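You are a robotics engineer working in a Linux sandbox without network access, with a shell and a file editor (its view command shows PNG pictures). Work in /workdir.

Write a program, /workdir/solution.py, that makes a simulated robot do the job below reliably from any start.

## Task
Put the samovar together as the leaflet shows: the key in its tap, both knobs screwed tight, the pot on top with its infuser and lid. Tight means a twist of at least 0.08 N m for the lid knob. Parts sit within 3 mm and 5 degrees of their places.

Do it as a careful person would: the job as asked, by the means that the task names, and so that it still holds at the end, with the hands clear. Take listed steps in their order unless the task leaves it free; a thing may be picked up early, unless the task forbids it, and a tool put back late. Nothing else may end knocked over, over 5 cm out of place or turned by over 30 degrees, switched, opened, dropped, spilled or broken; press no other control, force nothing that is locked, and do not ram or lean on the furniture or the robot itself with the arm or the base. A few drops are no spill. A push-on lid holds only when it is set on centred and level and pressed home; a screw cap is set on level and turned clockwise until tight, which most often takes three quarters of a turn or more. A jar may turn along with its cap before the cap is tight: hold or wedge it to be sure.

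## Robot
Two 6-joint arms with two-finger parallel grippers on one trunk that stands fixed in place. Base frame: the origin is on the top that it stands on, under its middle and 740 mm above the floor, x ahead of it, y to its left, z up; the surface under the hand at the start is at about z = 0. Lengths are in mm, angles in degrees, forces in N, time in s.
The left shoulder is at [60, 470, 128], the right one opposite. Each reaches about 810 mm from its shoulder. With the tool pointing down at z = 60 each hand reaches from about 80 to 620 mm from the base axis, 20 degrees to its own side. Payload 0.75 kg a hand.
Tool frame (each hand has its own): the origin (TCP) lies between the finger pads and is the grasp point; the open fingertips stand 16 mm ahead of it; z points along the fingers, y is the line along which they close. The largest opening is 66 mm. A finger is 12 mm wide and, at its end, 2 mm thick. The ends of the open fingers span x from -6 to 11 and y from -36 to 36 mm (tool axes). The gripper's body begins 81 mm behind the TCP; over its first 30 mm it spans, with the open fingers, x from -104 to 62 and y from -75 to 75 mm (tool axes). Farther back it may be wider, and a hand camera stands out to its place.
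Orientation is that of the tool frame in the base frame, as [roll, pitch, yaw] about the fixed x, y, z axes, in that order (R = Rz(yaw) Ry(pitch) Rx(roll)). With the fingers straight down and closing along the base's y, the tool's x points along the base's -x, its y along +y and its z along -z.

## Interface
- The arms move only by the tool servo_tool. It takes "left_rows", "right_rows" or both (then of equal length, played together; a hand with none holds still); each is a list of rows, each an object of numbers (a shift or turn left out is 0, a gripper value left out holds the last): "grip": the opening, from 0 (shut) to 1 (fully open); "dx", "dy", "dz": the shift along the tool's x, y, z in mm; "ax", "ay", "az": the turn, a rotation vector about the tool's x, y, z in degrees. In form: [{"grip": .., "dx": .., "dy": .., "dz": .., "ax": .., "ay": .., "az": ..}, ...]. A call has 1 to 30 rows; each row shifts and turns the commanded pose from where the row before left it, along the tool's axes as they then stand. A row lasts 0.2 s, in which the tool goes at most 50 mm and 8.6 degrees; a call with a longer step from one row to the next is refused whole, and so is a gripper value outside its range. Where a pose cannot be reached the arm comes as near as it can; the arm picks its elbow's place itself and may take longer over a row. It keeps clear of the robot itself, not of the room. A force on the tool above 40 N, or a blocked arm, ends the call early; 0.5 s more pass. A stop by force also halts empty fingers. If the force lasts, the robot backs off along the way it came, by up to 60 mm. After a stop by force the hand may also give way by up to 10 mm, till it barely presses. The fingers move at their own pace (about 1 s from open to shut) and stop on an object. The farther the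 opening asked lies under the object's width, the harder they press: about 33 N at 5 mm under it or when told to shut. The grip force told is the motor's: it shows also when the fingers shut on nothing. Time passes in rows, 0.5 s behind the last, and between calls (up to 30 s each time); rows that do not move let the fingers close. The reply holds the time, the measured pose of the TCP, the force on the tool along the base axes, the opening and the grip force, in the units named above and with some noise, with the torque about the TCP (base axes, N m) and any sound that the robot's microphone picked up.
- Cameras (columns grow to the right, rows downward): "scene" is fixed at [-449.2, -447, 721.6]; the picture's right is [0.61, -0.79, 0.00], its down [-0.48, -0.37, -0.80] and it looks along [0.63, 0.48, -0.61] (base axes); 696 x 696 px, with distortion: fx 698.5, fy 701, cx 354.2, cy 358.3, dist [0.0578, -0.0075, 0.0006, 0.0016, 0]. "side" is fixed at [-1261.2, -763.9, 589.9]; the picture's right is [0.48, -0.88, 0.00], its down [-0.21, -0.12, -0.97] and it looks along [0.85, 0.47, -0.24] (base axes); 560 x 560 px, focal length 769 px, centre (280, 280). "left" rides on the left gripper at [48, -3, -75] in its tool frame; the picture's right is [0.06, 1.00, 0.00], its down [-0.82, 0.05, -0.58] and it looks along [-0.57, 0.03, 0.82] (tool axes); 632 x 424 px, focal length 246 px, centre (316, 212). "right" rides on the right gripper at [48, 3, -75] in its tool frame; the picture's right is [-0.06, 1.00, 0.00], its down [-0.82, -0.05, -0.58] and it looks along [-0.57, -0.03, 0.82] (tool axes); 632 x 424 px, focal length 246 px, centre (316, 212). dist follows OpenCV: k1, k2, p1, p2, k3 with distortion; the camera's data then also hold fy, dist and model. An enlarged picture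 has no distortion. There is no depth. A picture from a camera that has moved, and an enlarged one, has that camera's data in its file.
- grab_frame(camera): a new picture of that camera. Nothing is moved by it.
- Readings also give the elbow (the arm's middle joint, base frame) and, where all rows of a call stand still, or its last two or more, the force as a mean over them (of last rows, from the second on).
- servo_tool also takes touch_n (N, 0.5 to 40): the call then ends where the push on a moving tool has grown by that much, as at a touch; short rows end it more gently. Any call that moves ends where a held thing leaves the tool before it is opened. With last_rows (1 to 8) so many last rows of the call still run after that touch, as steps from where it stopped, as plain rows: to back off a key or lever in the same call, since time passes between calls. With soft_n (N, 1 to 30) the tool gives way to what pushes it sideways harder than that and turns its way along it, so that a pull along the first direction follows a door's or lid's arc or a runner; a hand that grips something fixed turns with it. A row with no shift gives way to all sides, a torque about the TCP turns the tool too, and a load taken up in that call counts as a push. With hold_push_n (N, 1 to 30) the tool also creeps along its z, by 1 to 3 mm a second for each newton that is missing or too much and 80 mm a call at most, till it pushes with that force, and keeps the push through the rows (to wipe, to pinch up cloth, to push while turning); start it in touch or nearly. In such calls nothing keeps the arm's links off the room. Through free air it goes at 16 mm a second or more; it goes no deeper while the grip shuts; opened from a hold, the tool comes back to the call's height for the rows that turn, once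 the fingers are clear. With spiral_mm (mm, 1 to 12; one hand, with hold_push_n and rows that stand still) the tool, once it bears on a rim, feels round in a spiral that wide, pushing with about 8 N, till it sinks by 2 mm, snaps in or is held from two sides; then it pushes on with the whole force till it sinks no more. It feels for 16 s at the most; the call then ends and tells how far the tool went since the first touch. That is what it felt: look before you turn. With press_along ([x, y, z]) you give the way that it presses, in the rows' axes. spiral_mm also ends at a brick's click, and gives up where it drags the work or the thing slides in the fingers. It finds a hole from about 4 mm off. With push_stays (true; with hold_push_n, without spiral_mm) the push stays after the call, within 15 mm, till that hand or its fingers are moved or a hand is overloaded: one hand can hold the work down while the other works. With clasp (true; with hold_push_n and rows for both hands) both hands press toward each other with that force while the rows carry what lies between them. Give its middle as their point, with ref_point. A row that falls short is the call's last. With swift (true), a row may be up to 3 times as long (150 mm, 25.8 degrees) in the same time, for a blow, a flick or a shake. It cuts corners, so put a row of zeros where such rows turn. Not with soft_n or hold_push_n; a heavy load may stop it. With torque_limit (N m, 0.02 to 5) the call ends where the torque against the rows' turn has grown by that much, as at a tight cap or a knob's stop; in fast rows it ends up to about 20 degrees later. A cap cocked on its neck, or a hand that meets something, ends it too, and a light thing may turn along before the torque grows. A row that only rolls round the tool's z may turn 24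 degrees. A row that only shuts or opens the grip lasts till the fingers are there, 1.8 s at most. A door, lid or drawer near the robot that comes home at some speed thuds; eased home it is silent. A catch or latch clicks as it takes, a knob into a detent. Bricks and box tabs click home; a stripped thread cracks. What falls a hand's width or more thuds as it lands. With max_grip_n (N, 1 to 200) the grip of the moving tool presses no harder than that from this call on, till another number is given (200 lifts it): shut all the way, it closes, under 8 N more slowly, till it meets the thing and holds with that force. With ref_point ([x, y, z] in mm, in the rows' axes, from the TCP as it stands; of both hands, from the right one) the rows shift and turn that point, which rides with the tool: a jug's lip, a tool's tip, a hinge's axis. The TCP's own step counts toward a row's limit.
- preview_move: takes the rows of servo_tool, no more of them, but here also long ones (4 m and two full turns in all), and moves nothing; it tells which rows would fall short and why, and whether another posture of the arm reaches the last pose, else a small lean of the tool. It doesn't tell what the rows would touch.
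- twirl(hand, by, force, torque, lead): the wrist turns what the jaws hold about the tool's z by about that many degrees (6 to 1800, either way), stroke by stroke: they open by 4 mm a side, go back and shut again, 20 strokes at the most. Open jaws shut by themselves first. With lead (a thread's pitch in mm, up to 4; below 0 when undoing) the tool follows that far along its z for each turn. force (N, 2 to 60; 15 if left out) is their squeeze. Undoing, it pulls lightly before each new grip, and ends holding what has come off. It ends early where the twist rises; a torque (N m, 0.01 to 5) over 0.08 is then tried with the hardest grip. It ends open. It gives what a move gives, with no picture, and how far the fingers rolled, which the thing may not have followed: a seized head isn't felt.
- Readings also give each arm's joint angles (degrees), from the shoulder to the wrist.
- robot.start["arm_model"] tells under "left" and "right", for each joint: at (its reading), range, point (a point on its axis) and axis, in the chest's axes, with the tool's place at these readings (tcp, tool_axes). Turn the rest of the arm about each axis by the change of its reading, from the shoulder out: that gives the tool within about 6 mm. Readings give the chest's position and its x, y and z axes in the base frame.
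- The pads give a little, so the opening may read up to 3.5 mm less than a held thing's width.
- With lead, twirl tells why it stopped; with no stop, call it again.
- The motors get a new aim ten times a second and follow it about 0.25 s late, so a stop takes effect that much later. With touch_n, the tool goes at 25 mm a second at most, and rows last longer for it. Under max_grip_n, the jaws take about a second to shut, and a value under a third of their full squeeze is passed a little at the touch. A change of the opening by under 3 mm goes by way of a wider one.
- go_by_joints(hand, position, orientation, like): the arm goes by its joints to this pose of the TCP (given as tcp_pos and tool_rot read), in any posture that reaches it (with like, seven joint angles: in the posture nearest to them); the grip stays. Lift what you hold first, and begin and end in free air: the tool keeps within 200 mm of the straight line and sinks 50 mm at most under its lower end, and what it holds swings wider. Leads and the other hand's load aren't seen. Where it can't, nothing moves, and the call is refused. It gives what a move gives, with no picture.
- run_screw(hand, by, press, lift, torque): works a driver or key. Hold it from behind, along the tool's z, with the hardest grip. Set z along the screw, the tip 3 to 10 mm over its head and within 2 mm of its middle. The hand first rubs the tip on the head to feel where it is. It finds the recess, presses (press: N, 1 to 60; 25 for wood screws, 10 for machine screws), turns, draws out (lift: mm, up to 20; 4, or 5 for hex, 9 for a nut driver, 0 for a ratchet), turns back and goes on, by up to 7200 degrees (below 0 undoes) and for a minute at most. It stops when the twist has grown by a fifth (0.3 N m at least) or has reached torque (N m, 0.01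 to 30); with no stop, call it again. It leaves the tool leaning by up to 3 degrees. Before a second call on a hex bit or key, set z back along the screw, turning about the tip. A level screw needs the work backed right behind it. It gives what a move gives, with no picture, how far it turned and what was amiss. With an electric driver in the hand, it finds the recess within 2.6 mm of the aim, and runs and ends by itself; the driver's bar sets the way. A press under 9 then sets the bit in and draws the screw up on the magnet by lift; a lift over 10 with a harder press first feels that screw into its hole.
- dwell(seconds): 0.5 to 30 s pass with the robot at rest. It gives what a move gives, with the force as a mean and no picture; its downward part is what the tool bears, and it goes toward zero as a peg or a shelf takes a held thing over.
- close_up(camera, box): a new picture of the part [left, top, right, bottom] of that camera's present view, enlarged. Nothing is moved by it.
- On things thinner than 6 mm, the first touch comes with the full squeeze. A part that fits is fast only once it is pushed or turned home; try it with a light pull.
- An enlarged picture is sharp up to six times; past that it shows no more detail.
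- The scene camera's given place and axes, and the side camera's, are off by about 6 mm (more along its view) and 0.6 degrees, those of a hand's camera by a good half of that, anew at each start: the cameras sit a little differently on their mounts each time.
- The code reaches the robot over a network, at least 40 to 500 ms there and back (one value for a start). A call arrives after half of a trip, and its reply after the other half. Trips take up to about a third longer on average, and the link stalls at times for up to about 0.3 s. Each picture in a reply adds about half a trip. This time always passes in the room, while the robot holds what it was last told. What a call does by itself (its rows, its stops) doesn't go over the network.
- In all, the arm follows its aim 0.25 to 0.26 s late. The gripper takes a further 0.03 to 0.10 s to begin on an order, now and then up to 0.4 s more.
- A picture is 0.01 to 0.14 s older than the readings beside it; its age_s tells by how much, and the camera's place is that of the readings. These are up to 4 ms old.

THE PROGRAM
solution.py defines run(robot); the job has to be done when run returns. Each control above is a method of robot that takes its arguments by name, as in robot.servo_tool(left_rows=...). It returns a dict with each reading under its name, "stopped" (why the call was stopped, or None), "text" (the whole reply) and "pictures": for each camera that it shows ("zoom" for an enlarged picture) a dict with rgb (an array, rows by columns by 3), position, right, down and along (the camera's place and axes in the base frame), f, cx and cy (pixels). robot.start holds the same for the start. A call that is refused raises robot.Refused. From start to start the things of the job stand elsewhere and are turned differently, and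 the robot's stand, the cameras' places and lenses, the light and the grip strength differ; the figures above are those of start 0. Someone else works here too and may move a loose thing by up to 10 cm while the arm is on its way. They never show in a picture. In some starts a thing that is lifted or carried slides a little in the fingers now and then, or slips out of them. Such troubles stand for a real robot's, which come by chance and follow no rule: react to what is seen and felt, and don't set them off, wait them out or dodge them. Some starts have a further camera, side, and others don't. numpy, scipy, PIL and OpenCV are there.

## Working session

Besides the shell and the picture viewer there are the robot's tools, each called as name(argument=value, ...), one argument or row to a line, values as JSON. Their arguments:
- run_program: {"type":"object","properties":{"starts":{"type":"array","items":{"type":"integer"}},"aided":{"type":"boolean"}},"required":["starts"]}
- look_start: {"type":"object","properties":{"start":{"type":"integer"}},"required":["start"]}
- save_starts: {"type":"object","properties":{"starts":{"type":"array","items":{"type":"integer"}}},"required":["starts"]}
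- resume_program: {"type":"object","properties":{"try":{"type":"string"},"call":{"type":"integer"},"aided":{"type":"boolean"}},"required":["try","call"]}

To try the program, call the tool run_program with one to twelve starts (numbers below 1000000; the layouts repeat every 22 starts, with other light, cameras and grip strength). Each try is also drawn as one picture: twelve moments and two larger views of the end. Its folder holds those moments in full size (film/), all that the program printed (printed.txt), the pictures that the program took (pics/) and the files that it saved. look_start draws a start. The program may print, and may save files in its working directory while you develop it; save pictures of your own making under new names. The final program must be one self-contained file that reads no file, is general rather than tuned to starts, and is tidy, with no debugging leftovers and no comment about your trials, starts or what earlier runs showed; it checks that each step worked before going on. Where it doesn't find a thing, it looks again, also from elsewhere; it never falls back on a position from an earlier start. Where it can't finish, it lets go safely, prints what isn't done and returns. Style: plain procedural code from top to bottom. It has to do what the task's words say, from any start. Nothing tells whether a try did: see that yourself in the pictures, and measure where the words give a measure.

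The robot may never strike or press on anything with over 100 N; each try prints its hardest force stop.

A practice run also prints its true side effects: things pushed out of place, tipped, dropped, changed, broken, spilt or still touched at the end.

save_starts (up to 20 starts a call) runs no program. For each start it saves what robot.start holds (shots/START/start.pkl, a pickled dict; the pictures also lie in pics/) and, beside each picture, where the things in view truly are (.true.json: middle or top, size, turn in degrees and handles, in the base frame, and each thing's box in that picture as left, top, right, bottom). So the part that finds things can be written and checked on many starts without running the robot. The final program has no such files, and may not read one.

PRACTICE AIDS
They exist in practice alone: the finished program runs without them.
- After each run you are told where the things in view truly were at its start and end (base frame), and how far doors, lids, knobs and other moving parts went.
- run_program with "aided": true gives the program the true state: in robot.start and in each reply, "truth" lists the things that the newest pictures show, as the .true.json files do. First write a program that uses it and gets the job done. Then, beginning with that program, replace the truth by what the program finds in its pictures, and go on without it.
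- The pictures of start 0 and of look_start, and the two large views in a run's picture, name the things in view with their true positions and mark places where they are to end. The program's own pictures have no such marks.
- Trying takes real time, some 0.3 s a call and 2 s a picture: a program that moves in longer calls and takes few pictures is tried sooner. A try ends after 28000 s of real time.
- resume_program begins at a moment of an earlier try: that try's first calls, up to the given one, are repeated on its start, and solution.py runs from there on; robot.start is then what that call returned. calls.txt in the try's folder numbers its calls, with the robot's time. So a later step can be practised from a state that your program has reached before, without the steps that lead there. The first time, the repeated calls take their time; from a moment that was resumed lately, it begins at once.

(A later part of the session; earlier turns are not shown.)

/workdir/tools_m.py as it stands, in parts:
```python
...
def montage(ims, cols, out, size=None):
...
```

run_program(
  starts=[22,5,14],
  aided=true,
)

```text
start 22: the program ran to its end; ended at 134 s after 127 calls; force stops 0; side effects: none; picture: runs/009_start22/film.png
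truly, at the start (base frame, mm): brass samovar middle [208.0, 15.0, 92.0], turned -90.0 degrees; tap key middle [74.0, 215.0, 38.0], turned -86.0 degrees; samovar lid middle [220.0, 279.0, 26.0], turned -86.0 degrees; samovar crown middle [93.0, -288.0, 24.0], turned -86.0 degrees; flowered samovar pot middle [253.0, -243.0, 44.0], turned -86.0 degrees; tea infuser middle [142.0, -191.0, 26.0], turned -86.0 degrees; china pot lid middle [183.0, -315.0, 21.0], turned -86.0 degrees; lid knob middle [81.0, 330.0, 18.0], turned -86.0 degrees; lid knob middle [85.0, 275.0, 18.0], turned -86.0 degrees; samovar leaflet middle [488.0, 320.0, 133.0], turned -104.0 degrees; green tray middle [171.0, -247.0, 7.0], turned -86.0 degrees; green tray middle [170.0, 276.0, 15.0], turned -86.0 degrees
truly, at the end (base frame, mm): brass samovar middle [208.0, 15.0, 92.0], turned -90.0 degrees; tap key middle [74.0, 215.0, 38.0], turned -86.0 degrees; samovar lid middle [220.0, 279.0, 26.0], turned -86.0 degrees; samovar crown middle [93.0, -288.0, 24.0], turned -86.0 degrees; flowered samovar pot middle [253.0, -243.0, 44.0], turned -86.0 degrees; tea infuser middle [142.0, -191.0, 26.0], turned -86.0 degrees; china pot lid middle [183.0, -315.0, 21.0], turned -86.0 degrees; lid knob middle [81.0, 330.0, 18.0], turned -86.0 degrees; lid knob middle [85.0, 275.0, 18.0], turned -86.0 degrees; green tray middle [170.0, 276.0, 15.0], turned -86.0 degrees; green tray middle [171.0, -247.0, 7.0], turned -86.0 degrees; samovar leaflet middle [488.0, 320.0, 133.0], turned -104.0 degrees

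start 5: the program ran to its end; ended at 141 s after 127 calls; force stops 0; side effects: none; picture: runs/009_start5/film.png
truly, at the start (base frame, mm): brass samovar middle [202.0, 2.0, 92.0], turned -88.0 degrees; tap key middle [34.0, 212.0, 38.0], turned -92.0 degrees; samovar lid middle [186.0, 262.0, 26.0], turned -92.0 degrees; samovar crown middle [75.0, -297.0, 24.0], turned -90.0 degrees; flowered samovar pot middle [237.0, -264.0, 44.0], turned -90.0 degrees; tea infuser middle [131.0, -204.0, 26.0], turned -90.0 degrees; china pot lid middle [163.0, -331.0, 21.0], turned -90.0 degrees; lid knob middle [52.0, 327.0, 18.0], turned -92.0 degrees; lid knob middle [51.0, 272.0, 18.0], turned -92.0 degrees; green tray middle [155.0, -262.0, 7.0], turned -90.0 degrees; green tray middle [136.0, 264.0, 15.0], turned -92.0 degrees; samovar leaflet middle [491.0, 345.0, 133.0], turned -94.0 degrees
truly, at the end (base frame, mm): brass samovar middle [202.0, 2.0, 92.0], turned -88.0 degrees; tap key middle [34.0, 212.0, 38.0], turned -92.0 degrees; samovar lid middle [186.0, 262.0, 26.0], turned -92.0 degrees; samovar crown middle [75.0, -297.0, 24.0], turned -90.0 degrees; flowered samovar pot middle [237.0, -264.0, 44.0], turned -90.0 degrees; tea infuser middle [131.0, -204.0, 26.0], turned -90.0 degrees; china pot lid middle [163.0, -331.0, 21.0], turned -90.0 degrees; lid knob middle [52.0, 327.0, 18.0], turned -92.0 degrees; lid knob middle [51.0, 272.0, 18.0], turned -92.0 degrees; green tray middle [155.0, -262.0, 7.0], turned -90.0 degrees; green tray middle [136.0, 264.0, 15.0], turned -92.0 degrees; samovar leaflet middle [491.0, 345.0, 133.0], turned -94.0 degrees

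start 14: the program ran to its end; ended at 131 s after 127 calls; force stops 0; side effects: none; picture: runs/009_start14/film.png
truly, at the start (base frame, mm): brass samovar middle [197.0, -5.0, 92.0], turned -88.0 degrees; tap key middle [60.0, 212.0, 38.0], turned -93.0 degrees; samovar lid middle [213.0, 259.0, 26.0], turned -93.0 degrees; samovar crown middle [105.0, -303.0, 24.0], turned -86.0 degrees; flowered samovar pot middle [264.0, -258.0, 44.0], turned -86.0 degrees; tea infuser middle [153.0, -206.0, 26.0], turned -86.0 degrees; china pot lid middle [195.0, -330.0, 21.0], turned -86.0 degrees; lid knob middle [81.0, 326.0, 18.0], turned -93.0 degrees; lid knob middle [78.0, 271.0, 18.0], turned -93.0 degrees; green tray middle [182.0, -262.0, 7.0], turned -86.0 degrees; green tray middle [163.0, 262.0, 15.0], turned -93.0 degrees; samovar leaflet middle [513.0, 306.0, 133.0], turned -81.0 degrees
truly, at the end (base frame, mm): brass samovar middle [197.0, -5.0, 92.0], turned -88.0 degrees; tap key middle [60.0, 212.0, 38.0], turned -93.0 degrees; samovar lid middle [213.0, 259.0, 26.0], turned -93.0 degrees; samovar crown middle [105.0, -303.0, 24.0], turned -86.0 degrees; flowered samovar pot middle [264.0, -258.0, 44.0], turned -86.0 degrees; tea infuser middle [153.0, -206.0, 26.0], turned -86.0 degrees; china pot lid middle [195.0, -330.0, 21.0], turned -86.0 degrees; lid knob middle [81.0, 326.0, 18.0], turned -93.0 degrees; lid knob middle [78.0, 271.0, 18.0], turned -93.0 degrees; green tray middle [182.0, -262.0, 7.0], turned -86.0 degrees; green tray middle [163.0, 262.0, 15.0], turned -93.0 degrees; samovar leaflet middle [513.0, 306.0, 133.0], turned -81.0 degrees
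```

```bash
cd /workdir && ls && ls src runs && cat src/dev1.py
```

```text
pics
runs
shots
solution.py
src
start0
t1.py
t2.py
t3.py
t4.py
t5.py
tools_m.py
v
v1.py
v2.py
runs:
003_start0
004_start0
005_start0
006_start0
007_start22
008_start0
008_start13
008_start23
008_start29
008_start3
008_start32
009_start14
009_start22
009_start5

src:
dev1.py
kin0.py
models1.py
vis1.py
import numpy as np, pickle
from scipy.spatial.transform import Rotation as Rot
np.set_printoptions(precision=2,suppress=True,linewidth=150)
def rot(v):
    v=np.radians(v); a=np.linalg.norm(v)
    if a<1e-12: return np.eye(3)
    x,y,z=v/a; K=np.array([[0,-z,y],[z,0,-x],[-y,x,0]])
    return np.eye(3)+np.sin(a)*K+(1-np.cos(a))*K@K
def rotvec(R): return np.degrees(Rot.from_matrix(R).as_rotvec())
def pose(R,p):
    T=np.eye(4); T[:3,:3]=R; T[:3,3]=p; return T
def inv(T): return pose(T[:3,:3].T,-T[:3,:3].T@T[:3,3])
def read_pose(r,h): return pose(Rot.from_euler('xyz',r[h+'_tool_rot'],degrees=True).as_matrix(),r[h+'_tcp_pos'])
def read_q(r,h): return np.array(r[h+'_joint angles'])[[0,1,3,4,5,6]]
def tool_R(az,tilt,roll=0):
    return rot([0,0,az])@rot([0,-tilt,0])@np.diag([-1.,1,-1])@rot([0,0,roll])
def make_arm(start,h):
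    m=start['arm_model'][h]; k=[0,1,3,4,5,6]; c=np.array(start['chest position'])
    ax=np.array(m['axis'])[k]; ax/=np.linalg.norm(ax,axis=1)[:,None]
    U,_,V=np.linalg.svd(np.array(m['tool_axes']).T)
    return dict(h=h,at=np.array(m['at'])[k],range=np.array(m['range'])[k],point=np.array(m['point'])[k]+c,axis=ax,tool=pose(U@V,np.array(m['tcp'])+c),cmd=read_pose(start,h),q=read_q(start,h))
def fk(arm,q,full=False):
    R=np.eye(3); t=np.zeros(3); P=[];A=[]
    for p,a,d in zip(arm['point'],arm['axis'],q-arm['at']):
        P.append(R@p+t); A.append(R@a); S=rot(a*d); t=t+R@(p-S@p); R=R@S
    T=pose(R,t)@arm['tool']
    return (T,np.array(P),np.array(A)) if full else T
def jac(arm,q):
    T,P,A=fk(arm,q,True)
    return T,np.vstack([np.radians(np.cross(A,T[:3,3]-P)).T,A.T])
def ik(arm,G,q):
    q=np.array(q,float); W=np.array([1,1,1,3,3,3.])
    for i in range(80):
        T,J=jac(arm,q); e=np.r_[G[:3,3]-T[:3,3],rotvec(G[:3,:3]@T[:3,:3].T)]*W
        if np.abs(e).max()<1e-3: break
        J=J*W[:,None]; d=np.linalg.solve(J.T@J+0.01*np.eye(6),J.T@e); q+=d*min(1,15/np.abs(d).max())
    else: return None
    q=(q+180)%360-180
    return q if np.all((q>arm['range'][:,0]+1)&(q<arm['range'][:,1]-1)) else None
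def solve(arm,G):
    s=1 if arm['h']=='right' else -1
    w=G[:3,3]-200*G[:3,2]-arm['point'][1]; az=np.degrees(np.arctan2(w[1],w[0]))
    for r in (0,100,-100):
        q=ik(arm,G,[s*az,-10,100,0,80,r])
        if q is not None and q[4]>5: return q
def step_row(A,B):
    s=A[:3,:3].T@(B[:3,3]-A[:3,3]); w=rotvec(A[:3,:3].T@B[:3,:3])
    return dict(zip(('dx','dy','dz','ax','ay','az'),map(float,np.r_[s,w])))
def line(A,B,mm=30,deg=7):
    d=B[:3,3]-A[:3,3]; w=rotvec(A[:3,:3].T@B[:3,:3])
    n=max(1,int(np.ceil(max(np.linalg.norm(d)/mm,np.linalg.norm(w)/deg))))
    return [pose(A[:3,:3]@rot(w*i/n),A[:3,3]+d*i/n) for i in range(1,n+1)]
def play(robot,arm,poses,grip=None,**kw):
    for i in range(0,len(poses),30):
        rows=[]
        for B in poses[i:i+30]:
            rows.append(step_row(arm['cmd'],B)); arm['cmd']=B
            if grip is not None: rows[-1]['grip']=grip
        r=robot.servo_tool(**{arm['h']+'_rows':rows},**kw)
        if r['stopped'] or 'reach' in r['text']: print('!!',r['stopped'],[l for l in r['text'].split('\n') if 'reach' in l])
    arm['q']=read_q(r,arm['h']); return r
def go_line(robot,arm,G,**kw): return play(robot,arm,line(arm['cmd'],G),**kw)
def go_joint(robot,arm,G,**kw):
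    q0=ik(arm,arm['cmd'],arm['q']); q1=solve(arm,G)
    if q1 is None: print('no ik',G[:3,3]); return None
    n=2
    while True:
        ps=[fk(arm,q0+(q1-q0)*i/n) for i in range(n+1)]
        st=np.array([list(step_row(a,b).values()) for a,b in zip(ps,ps[1:])])
        if np.linalg.norm(st[:,:3],axis=1).max()<35 and np.linalg.norm(st[:,3:],axis=1).max()<7.5: break
        n+=1
    return play(robot,arm,ps[1:],**kw)
def cam_pose(p): return pose(np.array([p['right'],p['down'],p['along']]).T,p['position'])
def proj(p,P):
    d=(np.asarray(P,float)-p['position'])@np.array([p['right'],p['down'],p['along']]).T
    return d[...,:2]/d[...,2:]*p['f']+[p['cx'],p['cy']]
def zoom_on(robot,p,h,P,rad):
    u=proj(p,P); s=rad*p['f']/((np.asarray(P)-p['position'])@p['along'])
    H,W=p['rgb'].shape[:2]; s=min(s,H/2-1); sx=s*W/H
    u=np.clip(u,[sx,s],[W-sx,H-s])
    return robot.close_up(camera=h,box=[int(u[0]-sx),int(u[1]-s),int(u[0]+sx),int(u[1]+s)])['pictures']['zoom']
def thing(start,name,k=0):
    return sorted([t for t in start['truth'] if t['name']==name],key=lambda t:t['centre'][1])[k]
```

```bash
cd /workdir && cat src/vis1.py && cat src/models1.py
```

```text
import cv2
from scipy.spatial import ConvexHull
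from scipy.ndimage import gaussian_filter1d, maximum_filter1d
def move(T,P): return np.asarray(P,float)@T[:3,:3].T+T[:3,3]
def unit(v): return v/np.maximum(np.linalg.norm(v,axis=-1,keepdims=True),1e-9)
def twist(d): return pose(rot(d[3:]),d[:3])
def lathe(profile,at=(0,0,0),turn=(0,0,0),weight=1.):
    p=np.array([tuple(v)+(0,)*(3-len(v)) for v in profile],float)
    return dict(prof=p[:,:2],crease=p[:,2],frame=pose(rot(turn),at),weight=weight)
def block(points,weight=1.,solid=True):
    P=np.array(points,float); H=ConvexHull(P); E=[]
    for f,(tri,nb) in enumerate(zip(H.simplices,H.neighbors)):
        for k,g in enumerate(nb):
            if g>f and H.equations[f,:3]@H.equations[g,:3]<0.99999: E.append((tri[k-1],tri[k-2],f,g))
    return dict(points=P,planes=H.equations,ridges=np.array(E),frame=np.eye(4),weight=weight,solid=solid)
def lathe_edges(s,eye,step):
    p=s['prof']; d=np.diff(p,axis=0); n=unit(np.c_[d[:,1],-d[:,0]])
    rho,az=np.hypot(*eye[:2]),np.arctan2(eye[1],eye[0]); out=[]
    def add(rz,th,tan,nrm,w,i,f):
        c,si=np.cos(th),np.sin(th); o=np.ones_like(th)
        D=np.c_[-si,c,0*o] if tan is None else np.c_[tan[0]*c,tan[0]*si,tan[1]*o]
        out.append(np.c_[rz[0]*c,rz[0]*si,rz[1]*o,D,nrm[0]*c,nrm[0]*si,nrm[1]*o,w*o,(i+f)*o,th])
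    for i,(r,z) in enumerate(p):
        if r<.1: continue
        m=int(np.clip(2*np.pi*r/step,12,240)); th=az+(np.arange(m)+.5)*2*np.pi/m
        a,b=n[i-1],n[i%len(n)]
        if i==len(p)-1 and np.allclose(p[0],p[-1]): continue
        fa,fb=[k[0]*(rho*np.cos(th-az)-r)+k[1]*(eye[2]-z)>0 for k in (a,b)]
        w=np.where(fa!=fb,1.,s['crease'][i]*(fa&fb)); k=w>0
        if k.any(): add((r,z),th[k],None,unit(a+b),w[k],i,0)
    for i in range(len(d)):
        c=(p[i]@n[i]-n[i,1]*eye[2])/(n[i,0]*rho+1e-12); m=int(round(np.linalg.norm(d[i])/step))
        if abs(c)<1 and m:
            f=(np.arange(m)+.5)/m
            for sg in (1,-1): add((p[i]+f[:,None]*d[i]).T,np.full(m,az+sg*np.arccos(c)),unit(d[i]),n[i],1.,i,f)
    return np.vstack(out) if out else np.zeros((0,12))
def block_edges(s,eye,step):
    front=s['planes'][:,:3]@eye+s['planes'][:,3]>0; out=[]
    for a,b,f,g in s['ridges']:
        if front[f]!=front[g]:
            A,B=s['points'][a],s['points'][b]; m=int(round(np.linalg.norm(B-A)/step))
            if m:
                t=(np.arange(m)+.5)/m
                out.append(np.c_[A+t[:,None]*(B-A),np.tile(np.r_[unit(B-A),unit(s['planes'][f,:3]+s['planes'][g,:3]),1,0,0],(m,1))])
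    return np.vstack(out) if out else np.zeros((0,12))
def hidden(s,P,eye):
    V=eye-P
    if 'planes' in s:
        if not s['solid']: return np.zeros(len(P),bool)
        h=P@s['planes'][:,:3].T+s['planes'][:,3]; k=V@s['planes'][:,:3].T; t=-h/np.where(k==0,1e-12,k)
        return np.maximum(np.where(k<0,t,0).max(1),0)<np.minimum(np.where(k>=0,t,1).min(1),1)
    p=s['prof']; d=np.diff(p,axis=0); n=unit(np.c_[d[:,1],-d[:,0]]); c=(p[:-1]*n).sum(1)
    u=c-n[:,1]*P[:,2:]; v=-n[:,1]*V[:,2:]; k=n[:,0]**2
    a=k*(V[:,:2]**2).sum(1)[:,None]-v*v+1e-12; b=k*(P[:,:2]*V[:,:2]).sum(1)[:,None]-u*v; cc=k*(P[:,:2]**2).sum(1)[:,None]-u*u
    root=np.sqrt(np.maximum(b*b-a*cc,0)); hit=np.zeros(len(P),bool)
    for sg in (1,-1):
        t=(-b+sg*root)/a; r=np.hypot(P[:,:1]+t*V[:,:1],P[:,1:2]+t*V[:,1:2]); z=P[:,2:]+t*V[:,2:]
        f=((r-p[:-1,0])*d[:,0]+(z-p[:-1,1])*d[:,1])/(d*d).sum(1)
        hit|=((t>0)&(t<1)&(f>=0)&(f<=1)&(abs(r*n[:,0]+z*n[:,1]-c)<.01)).any(1)
    return hit
def pixel(pic,Q): return Q[...,:2]/np.maximum(Q[...,2:],1e-3)*pic['f']+[pic['cx'],pic['cy']]
def outline(pic,model,T,others=(),gap=6,margin=3):
    """T: model pose in camera frame. returns points, tangents (model frame), weights, tags"""
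    eye=inv(T)[:3,3]; rows=[]
    for j,s in enumerate(model):
        if not s['weight']: continue
        F=s['frame']; e=move(inv(F),eye); mid=np.r_[0,0,s['prof'][:,1].mean()] if 'prof' in s else s['points'].mean(0)
        E=(lathe_edges if 'prof' in s else block_edges)(s,e,gap*np.linalg.norm(e-mid)/pic['f'])
        rows.append(np.c_[move(F,E[:,:3]),E[:,3:6]@F[:3,:3].T,E[:,6:9]@F[:3,:3].T,E[:,9]*s['weight'],E[:,10:],np.full(len(E),j)])
    E=np.vstack(rows); Q=move(T,E[:,:3]); u=pixel(pic,Q); H,W=pic['rgb'].shape[:2]
    E=E[(Q[:,2]>10)&(u>margin).all(1)&(u<[W-margin,H-margin]).all(1)]
    for m,M in [(model,T)]+list(others):
        for s in m:
            F=inv(M@s['frame']); E=E[~hidden(s,move(F@T,E[:,:3]+.2*E[:,6:9]),F[:3,3])]
    return E[:,:3],E[:,3:6],E[:,9],E[:,10:]
def linearise(pic,T,P,D):
    Q=move(T,P); u=pixel(pic,Q); t=unit(pixel(pic,Q+.05*D@T[:3,:3].T)-u); n=np.c_[-t[:,1],t[:,0]]
    g=np.c_[n,-(n*Q[:,:2]).sum(1)/Q[:,2]]*pic['f']/Q[:,2:]@T[:3,:3]
    return u,n,np.c_[g,np.radians(np.cross(P,g))]
def ridge(pic,u,n,reach):
    if 'log' not in pic: pic['log']=np.log(pic['rgb'].astype(np.float32)+25)
    k=np.arange(-reach-4,reach+5); t=np.c_[n[:,1],-n[:,0]]; line=0
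    for s in (-2,-1,0,1,2):
        X=(u[:,None]-.5+s*t[:,None]+k[:,None]*n[:,None]).astype(np.float32)
        line=line+cv2.remap(pic['log'],X[...,0],X[...,1],cv2.INTER_LINEAR,borderMode=cv2.BORDER_REPLICATE)/5
    g=np.linalg.norm(gaussian_filter1d(line,.9,axis=1,order=1),axis=2)
    return g[:,4:-4]
def peaks(g):
    a,b,c=g[:,:-2],g[:,1:-1],g[:,2:]; top=(b>a)&(b>=c)
    h=np.maximum(b-.6*gaussian_filter1d(g,3,axis=1)[:,1:-1]-.002,0)
    at=np.arange(b.shape[1])-b.shape[1]//2+np.where(top,.5*(a-c)/np.minimum(a-2*b+c,-1e-9),0)
    return at,np.where(top,h/(h+.015),0)
def fit(pic,model,T,cov,others=(),rounds=3,rng=np.random.default_rng(0)):
    """T prior pose (camera frame), cov 6x6 of twist in model frame"""
    x=np.zeros(6); L=np.linalg.inv(cov); C=cov
    for it in range(rounds):
        P,D,w,_=outline(pic,model,T@twist(x),others)
        if len(P)<12: return T,0.,cov
        u,n,J=linearise(pic,T@twist(x),P,D)
        sp=np.sqrt(((J@C)*J).sum(1).mean()); reach=int(np.clip(3*sp+4,6,90))
        at,h=peaks(ridge(pic,u,n,reach)); mid=h.shape[1]//2; gain=w*min(1,150/w.sum())
        d=np.zeros(6)
        if sp>1.2:
            X=rng.multivariate_normal(d,C,1500); sig=sp/3; k=rng.permutation(len(P))[:400]; gk=gain[k]*len(P)/len(k)
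            while True:
                S=h[k].copy()
                for o in range(1,min(int(2.5*sig)+1,mid)):
                    f=np.exp(-.5*(o/sig)**2); S[:,o:]=np.maximum(S[:,o:],f*h[k,:-o]); S[:,:-o]=np.maximum(S[:,:-o],f*h[k,o:])
                S[:,[0,-1]]=0
                for rep in range(2):
                    I=np.clip(np.rint(X@J[k].T).astype(int)+mid,0,2*mid)
                    v=S[np.arange(len(k)),I]@gk-.5*(((X+x)@L)*(X+x)).sum(1)
                    best=X[np.argsort(-v)[:150]]
                    X=np.r_[best,best[rng.integers(150,size=1350)]+.5*(best[rng.integers(150,size=1350)]-best[rng.integers(150,size=1350)])*rng.uniform(.2,1.2,(1350,1))]
                if sig<=1: break
                sig=max(1,sig*.7)
            d=best[0]
        for sig in (1.5,1.2,1,.8,.8,.8,.8):
            e=at-(J@d)[:,None]; p=h*np.exp(-.5*(e/sig)**2); tot=p.sum(1)+.1
            a=gain*p.sum(1)/tot; A=(J.T*a)@J/.25
            d=d+np.linalg.solve(A+L,J.T@(gain*(p*e).sum(1)/tot)/.25-L@(x+d))
        Tn=T@twist(x)@twist(d); X=inv(T)@Tn; x=np.r_[X[:3,3],rotvec(X[:3,:3])]
        post=np.linalg.inv(A+L); C=post+C*min(.1,(2.5/sp)**2)*(it==0 and sp>6)
    return T@twist(x),float((w*p.max(1)).sum()/w.sum()),post
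def draw(pic,items,scale=1):
    im=cv2.resize(pic['rgb'],None,fx=scale,fy=scale,interpolation=cv2.INTER_CUBIC)
    for k,(m,T) in enumerate(items):
        P,D,w,_=outline(pic,m,T,items[:k]+items[k+1:])
        for u,a in zip(pixel(pic,move(T,P)),w): cv2.circle(im,tuple(int(v) for v in np.rint((u*scale-.5)*8)),7,(255,0,255) if a>.9 else (0,255,255),-1,cv2.LINE_AA,3)
    return im
def shrink(pic,k):
    return dict(rgb=cv2.resize(pic['rgb'],None,fx=1/k,fy=1/k,interpolation=cv2.INTER_AREA),f=pic['f']/k,cx=pic['cx']/k,cy=pic['cy']/k)
def rounded_box(a,b,r,zs):
    return [(sx*(a-r+r*np.cos(t)),sy*(b-r+r*np.sin(t)),z) for sx in (1,-1) for sy in (1,-1) for t in np.radians([0,30,60,90]) for z in zs]
def tube(path):
    out=[]
    for (x0,z0,r0),(x1,z1,r1) in zip(path,path[1:]):
        out.append(lathe([(r0,0),(r1,np.hypot(x1-x0,z1-z0))],(x0,0,z0),(0,np.degrees(np.arctan2(x1-x0,z1-z0)),0)))
    return out
def blade(w,z1,z2,top,tw,t,nw,nz): return [block([(s*x,y,z) for x,z in [(nw,nz),(w,z1),(w,z2),(tw,top)] for s in (1,-1) for y in (-t,t)])]
M={}
M['tray']=[block(rounded_box(105,145,14,(1,12)),solid=False)]
POTB=[lathe([(0,0),(28.5,0),(29.7,2.7),(44,34.7),(44.9,47.3),(42.2,58.1),(27.3,71,.5),(27.3,79.9,.3),(24.1,79.9,.5),(24.1,67.5),(40,50),(25,4),(0,4)])]
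SP=[(42,32,8),(56,41,7),(63,62,5.5),(71,71,4.5)]; HA=[(-40,58,4.3),(-60,62,4.3),(-69,55,4.3),(-69,42,4.3),(-61,35,4.3),(-44,31,4.3)]
M['pot']=POTB+tube(SP)+tube(HA)
M['cap']=[lathe([(0,0),(19,0),(19,6.5),(27.5,6.5,.5),(27.5,8.7,.5),(18,12),(4.2,15.5,.3),(4.2,18.5),(5,18.5),(7.3,21.5),(7.3,30,.5),(4.6,32.4,.5),(0,32.4)])]
M['crown']=[lathe([(25.7,0),(28.5,0,.5),(28.5,18.8),(39.1,18.8),(40.9,22.1,.5),(40.9,38.7,.5),(39.8,39.7,.5),(38.8,39.7,.5),(37.8,38.7,.5),(37.8,22.6),(25.7,22.6,.5),(25.7,0,.5)])]
M['infuser']=[lathe([(0,0),(21,0),(23,2.5),(23,43.3),(27.2,43.3),(27.2,44.5,.5),(21.9,44.5,.5),(20.7,43.2,.5),(20.7,3,.3),(0,3)])]
M['knob']=[lathe([(0,0),(7.8,0),(7.8,10.7,.3),(11,14.9,.3),(11,24.7,.5),(8,27.8,.5),(0,27.8)])]
M['lid']=[lathe([(22.1,0),(65.5,0),(67.5,2.4),(67.5,7.5),(73.5,7.5,.3),(73.5,9,.5),(72.4,10.2,.5),(38,10.2,.5),(29,22.2,.5),(25,22.2,.5),(25,42.2,.5),(24,43.2,.5),(22,43.2,.5),(22,10,.3),(22.1,0)]),
 lathe([(0,10),(2.2,10),(2.2,18.7),(1.4,19.5,.5),(0,19.5)],(55.7,0,0)),lathe([(0,10),(2.2,10),(2.2,18.7),(1.4,19.5,.5),(0,19.5)],(-55.7,0,0)),
 lathe([(0,10),(6.9,10,.5),(6.9,16.3,.5),(3.8,19.7,.5),(0,19.7)],(0,-55.7,0))]
KEYL=[lathe([(0,0),(5,0),(6,22),(10,22,.5),(10,25,.5),(7,27,.5),(0,27)])]
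BLADE=[16.7,39,50.5,59,1,4,8,34]
M['key']=blade(*BLADE)+KEYL
M['holder']=[lathe([(0,-4),(11.7,-4),(11.7,21,.5),(10.7,22,.5),(0,22)])]
GRIP=[(0,-21.7),(5.5,-21.7),(7.7,-19.3),(7.7,19.3),(5.5,21.7),(0,21.7)]
M['body']=[lathe([(0,55),(38,55),(64,69.4),(73.9,86.4),(78.3,109),(79.3,147.8),(79.7,151.6),(79.7,162.4),(73,173.8),(73,176.1),(73.8,181.9,.3),(69.2,182,.5),(67.7,179.9),(67.7,171.2,.5),(74.8,160),(74.8,110.1),(58,70),(0,70)]),
 lathe(GRIP,(103.3,0,154.1),(90,0,0)),lathe(GRIP,(-103.3,0,154.1),(90,0,0)),
 lathe([(0,-30),(8,-30),(10.9,-27),(10.9,-1.2,.5),(10,0,.5),(8,0,.5),(6.5,-1.6,.5),(5.8,-22),(0,-22)],(0,-115.5,101)),
 lathe([(0,74),(5.7,74),(5.7,100.4),(0,100.4)],(0,0,89),(90,0,0)),
 lathe([(0,0),(4.3,0),(4.3,18),(0,18)],(0,-146,61),(-6,0,0))]
M['tap']=M['body'][3:]
```

```bash
cd /workdir && cat v2.py && cat solution.py | sed -n '/^def run/,$p' && cat tools_m.py
```

```text
from tools_m import *
for f in ('dev1','vis1','models1'): exec(open(f'src/{f}.py').read())
NAMES={'pot':('flowered samovar pot',0),'cap':('china pot lid',0),'crown':('samovar crown',0),'infuser':('tea infuser',0),'knob':('lid knob',0),'knob1':('lid knob',1),'lid':('samovar lid',0),'key':('tap key',0),'trayR':('green tray',0),'trayL':('green tray',1),'body':('brass samovar',0)}
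OFF={'body':(0,34,0),'pot':(-2,0,0)}
def world(truth):
    W={}
    for k,(n,i) in NAMES.items():
        try: t=thing({'truth':truth},n,i)
        except IndexError: continue
        W[k]=pose(rot([0,0,t['yaw']]),t['centre'][:2]+[t['foot_top_z'][0]])@pose(np.eye(3),OFF.get(k,(0,0,0)))
    return W
def mod(k): return M[k.rstrip('1LR')]
def cov_cam(T,mm,deg):
    """covariance in model frame for camera rotation about camera centre + translation"""
    e=inv(T)[:3,3]; K=np.radians(np.array([[0,-e[2],e[1]],[e[2],0,-e[0]],[-e[1],e[0],0]])); A=np.block([[np.eye(3),K],[np.zeros((3,3)),np.eye(3)]])
    return A@np.diag([mm**2]*3+[deg**2]*3)@A.T
def meridian(p,T,r0,r1,z0,z1,px=None,flat=None,W=630,H=470):
    e=inv(T)[:3,3]; a=unit(np.array([-e[1],e[0],0])) if flat is None else np.array(flat,float)
    px=px or min(W/(r1-r0),H/(z1-z0))
    r,z=np.meshgrid(r0+(np.arange(int((r1-r0)*px))+.5)/px,z1-(np.arange(int((z1-z0)*px))+.5)/px)
    u=pixel(p,move(T,r[...,None]*a+z[...,None]*[0,0,1])).astype(np.float32)-.5
    im=cv2.remap(p['rgb'],u[...,0],u[...,1],cv2.INTER_CUBIC); im=(255*(im/255.)**.7).astype(np.uint8); g=im.copy(); st=5 if px>4 else 10
    for v in range(int(np.ceil(r0/st))*st,int(r1)+1,st):
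        x=int((v-r0)*px); cv2.line(g,(x,0),(x,9999),(0,255,255),1)
        if v%(2*st)==0: cv2.putText(im,str(v),(x,12),0,.4,(255,0,255),1); cv2.putText(g,str(v),(x,12),0,.4,(255,0,255),1)
    for v in range(int(np.ceil(z0/st))*st,int(z1)+1,st):
        y=int((z1-v)*px); cv2.line(g,(0,y),(9999,y),(0,255,255),1)
        if v%(2*st)==0: cv2.putText(im,str(v),(0,y),0,.4,(255,0,255),1); cv2.putText(g,str(v),(0,y),0,.4,(255,0,255),1)
    return cv2.addWeighted(im,.7,g,.3,0)
def fixed_views():
    V=[]
    for d in sorted(glob.glob('runs/008_*')):
        log,truth=pickle.load(open(d+'/log.pkl','rb')); W=world(truth)
        for c,k,z in log: V.append(dict(id=d.split('start')[1]+c[:2],k=k,p=z,W=W))
    return V
def cov_view(T,lat,dep,deg):
    e=unit(inv(T)[:3,3]); C=np.eye(6)*deg**2; C[:3,:3]=lat**2*(np.eye(3)-np.outer(e,e))+dep**2*np.outer(e,e); return C
def anchor(V):
    sh={}
    for v in V:
        if v['k'] in('pot','key','knob'):
            T=inv(cam_pose(v['p']))@v['W'][v['k']]; m=M[v['k']]
            T2,s,_=fit(shrink(v['p'],3),m,T,cov_view(T,12,.1,.1)); T2,s,_=fit(v['p'],m,T2,cov_view(T,1.5,.1,.1))
            if s>.3: sh.setdefault(v['id'],[]).append((s,(T2[:3,3]-T[:3,3])/T[2,3]))
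    for v in V:
        d=np.median([a for s,a in sh[v['id']]],axis=0) if v['id'] in sh else np.zeros(3)
        v['C']=pose(rot(np.degrees([-d[1],d[0],0])),[0,0,0])@inv(cam_pose(v['p']))
def refine(model,views,iters=6,free_at=(),sig0=3,prior=.7,fixed=()):
    """views: dict(p,T,T0,cov,others). ties equal values within a lathe"""
    par=[]
    for j,s in enumerate(model):
        if 'prof' in s and j not in fixed:
            for ax in (0,1):
                for val in sorted(set(np.round(s['prof'][:,ax],4))):
                    if ax==0 and val==0: continue
                    par.append((j,ax,np.abs(s['prof'][:,ax]-val)<2e-4))
    for j,ax in free_at: par.append((j,'at',ax))
    n=len(par); tot_=np.zeros(n)
    for it in range(iters):
        N=n+6*len(views); A=np.zeros((N,N)); b=np.zeros(N); A[:n,:n]=np.eye(n)/prior**2; b[:n]=-tot_/prior**2; sc=[]
        sig=max(.8,sig0*.75**it)
        for k,v in enumerate(views):
            p=v['p']; P,D,w,tag=outline(p,model,v['T'],v.get('others',()),gap=4)
            o=n+6*k; L=np.linalg.inv(v['cov']); X=inv(v['T0'])@v['T']; A[o:o+6,o:o+6]+=L; b[o:o+6]-=L@np.r_[X[:3,3],rotvec(X[:3,:3])]
            if len(P)<10: sc.append(0); continue
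            u,nn,J=linearise(p,v['T'],P,D); at,h=peaks(ridge(p,u,nn,int(3*sig)+4))
            pr=h*np.exp(-.5*(at/sig)**2); tot=pr.sum(1)+.1; g=w*min(1,150/w.sum()); sc.append((w*pr.max(1)).sum()/w.sum())
            S=np.zeros((len(P),n)); i0=np.floor(tag[:,0]+1e-9).astype(int); f=tag[:,0]-i0
            for c,(j,ax,m) in enumerate(par):
                on=tag[:,2]==j; R=model[j]['frame'][:3,:3]
                if ax=='at': S[on,c]=J[on,m]; continue
                mm=np.r_[m,False].astype(float); amt=mm[i0[on]]*(1-f[on])+mm[i0[on]+1]*f[on]; th=tag[on,1]
                dv=np.c_[np.cos(th),np.sin(th),0*th] if ax==0 else np.tile([0,0,1.],(len(th),1))
                S[on,c]=amt*((dv@R.T)*J[on,:3]).sum(1)
            JJ=np.c_[S,J]; idx=np.r_[np.arange(n),o+np.arange(6)]
            A[np.ix_(idx,idx)]+=(JJ.T*(g*pr.sum(1)/tot))@JJ/.25; b[idx]+=JJ.T@(g*(pr*at).sum(1)/tot)/.25
        d=np.linalg.solve(A,b); tot_+=d[:n]
        for c,(j,ax,m) in enumerate(par):
            if ax=='at': model[j]['frame'][m,3]+=d[c]
            else: model[j]['prof'][m,ax]+=d[c]
        for k,v in enumerate(views): v['T']=v['T']@twist(d[n+6*k:n+6*k+6])
    for v,s in zip(views,sc): v['s']=s
def show_model(m):
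    for s in m:
        if 'prof' in s: print('  ',[(round(float(r),1),round(float(z),1))+((float(c),) if c else ()) for (r,z),c in zip(s['prof'],s['crease'])],s['frame'][:3,3].round(1))
def score(p,m,T,sig,others=()):
    P,D,w,_=outline(p,m,T,others,gap=4)
    if len(P)<5: return 0
    u,n,J=linearise(p,T,P,D); at,h=peaks(ridge(p,u,n,int(3*sig)+4))
    return (w*(h*np.exp(-.5*(at/sig)**2)).max(1)).sum()/w.sum()
def tune(x,build,views,steps=(1,.5,.25,.12),sigs=(3,2,1.2,1),refit=True,sweeps=2):
    x=np.array(x,float)
    for st,sig in zip(steps,sigs):
      for sw in range(sweeps):
        f=lambda x:np.mean([score(v['p'],build(x,v),v['T'],sig) for v in views]); best=f(x)
        for i in range(len(x)):
            for sg in (1,-1):
                ok=False
                for rep in range(4):
                    y=x.copy(); y[i]+=sg*st; s=f(y)
                    if s<=best: break
                    x,best,ok=y,s,True
                if ok: break
        if refit:
            for v in views: v['T'],v['s'],_=fit(v['p'],build(x,v),v['T'],v['cov'],rounds=2)
      print(st,round(best,3),x)
    return x
def run(robot):
    s=robot.start; A={h:make_arm(s,h) for h in ('left','right')}
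    log=[]; fing=[]; rng=np.random.default_rng(1)
    def view(h,G):
        r=go_joint(robot,A[h],G)
        p=robot.grab_frame(camera=h)['pictures'][h]
        log.append(dict(h=h,r={k:v for k,v in r.items() if k not in('truth','pictures')},p=p,z=[],cmd=A[h]['cmd']))
    go_joint(robot,A['right'],pose(tool_R(45,0),[250,-280,250]))
    for h,sg in (('left',1),('right',-1)):
        view(h,pose(tool_R(-sg*65,0),[150,sg*270,200]))
        for g in (1,.6,.3,0,1):
            r=play(robot,A[h],[A[h]['cmd']],grip=g); r=robot.dwell(seconds=.5)
            fing.append(dict(h=h,gap=r[h+'_finger_gap'],tool=read_pose(r,h),p=robot.close_up(camera=h,box=[150,100,482,323])['pictures']['zoom']))
        n=0
        while n<22:
            if n<14: P=np.array([rng.uniform(90,240),sg*rng.uniform(220,320),rng.uniform(150,220)]); t=rng.uniform(-35,15)
            else: P=np.array([rng.uniform(200,280),sg*rng.uniform(0,90),rng.uniform(250,320)]); t=rng.uniform(0,35)
            az=np.degrees(np.arctan2(P[1]-sg*470,P[0]-60))
            G=pose(tool_R(az+rng.uniform(-40,40),t,rng.uniform(-60,60)),P); q=solve(A[h],G)
            if q is None or q[2]<25 or q[4]<25 or q[2]>155: continue
            if n==14: go_joint(robot,A[h],pose(tool_R(-sg*65,10),[200,sg*200,270]))
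            view(h,G); n+=1
        go_joint(robot,A[h],pose(tool_R(-sg*65,10),[200,sg*250,270]))
    pickle.dump((log,s['truth']),open('log.pkl','wb')); pickle.dump((fing,{k:s[k] for k in ('arm_model','chest position')}),open('fing.pkl','wb'))
import numpy as np, cv2, json, pickle, glob, os
from PIL import Image
def montage(ims, cols, out, size=None):
    ims=[np.array(Image.open(i).convert('RGB')) if isinstance(i,str) else i for i in ims]
    if size: ims=[cv2.resize(i,size,interpolation=cv2.INTER_AREA if i.shape[1]>size[0] else cv2.INTER_CUBIC) for i in ims]
    h=max(i.shape[0] for i in ims); w=max(i.shape[1] for i in ims)
    rows=(len(ims)+cols-1)//cols
    M=np.zeros((rows*h,cols*w,3),np.uint8)
    for k,i in enumerate(ims):
        M[k//cols*h:k//cols*h+i.shape[0],k%cols*w:k%cols*w+i.shape[1]]=i
    Image.fromarray(M).save(out)
```

```bash
cd /workdir && cat > t6.py <<'E'
from tools_m import *
ims=[]
for s in (22,5,14):
    f,_=pickle.load(open(f'runs/009_start{s}/fing.pkl','rb'))
    print([(x['h'],x['gap']) for x in f])
    ims+= [f[i]['p']['rgb'] for i in (0,2,3)]
montage(ims,3,'v/a.png')
log,_=pickle.load(open('runs/009_start5/log.pkl','rb'))
montage([l['p']['rgb'] for l in log[:23:2]],3,'v/b.png')
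E
python t6.py
```

```text
[('left', 65.8), ('left', 40.2), ('left', 20.0), ('left', 0.1), ('left', 65.8), ('right', 66.0), ('right', 39.9), ('right', 20.1), ('right', 0.0), ('right', 66.1)]
[('left', 66.2), ('left', 39.9), ('left', 20.0), ('left', 0.2), ('left', 65.9), ('right', 65.8), ('right', 40.1), ('right', 20.1), ('right', 0.0), ('right', 66.0)]
[('left', 66.0), ('left', 40.1), ('left', 20.0), ('left', 0.0), ('left', 65.9), ('right', 66.2), ('right', 39.9), ('right', 19.6), ('right', 0.0), ('right', 65.9)]
```

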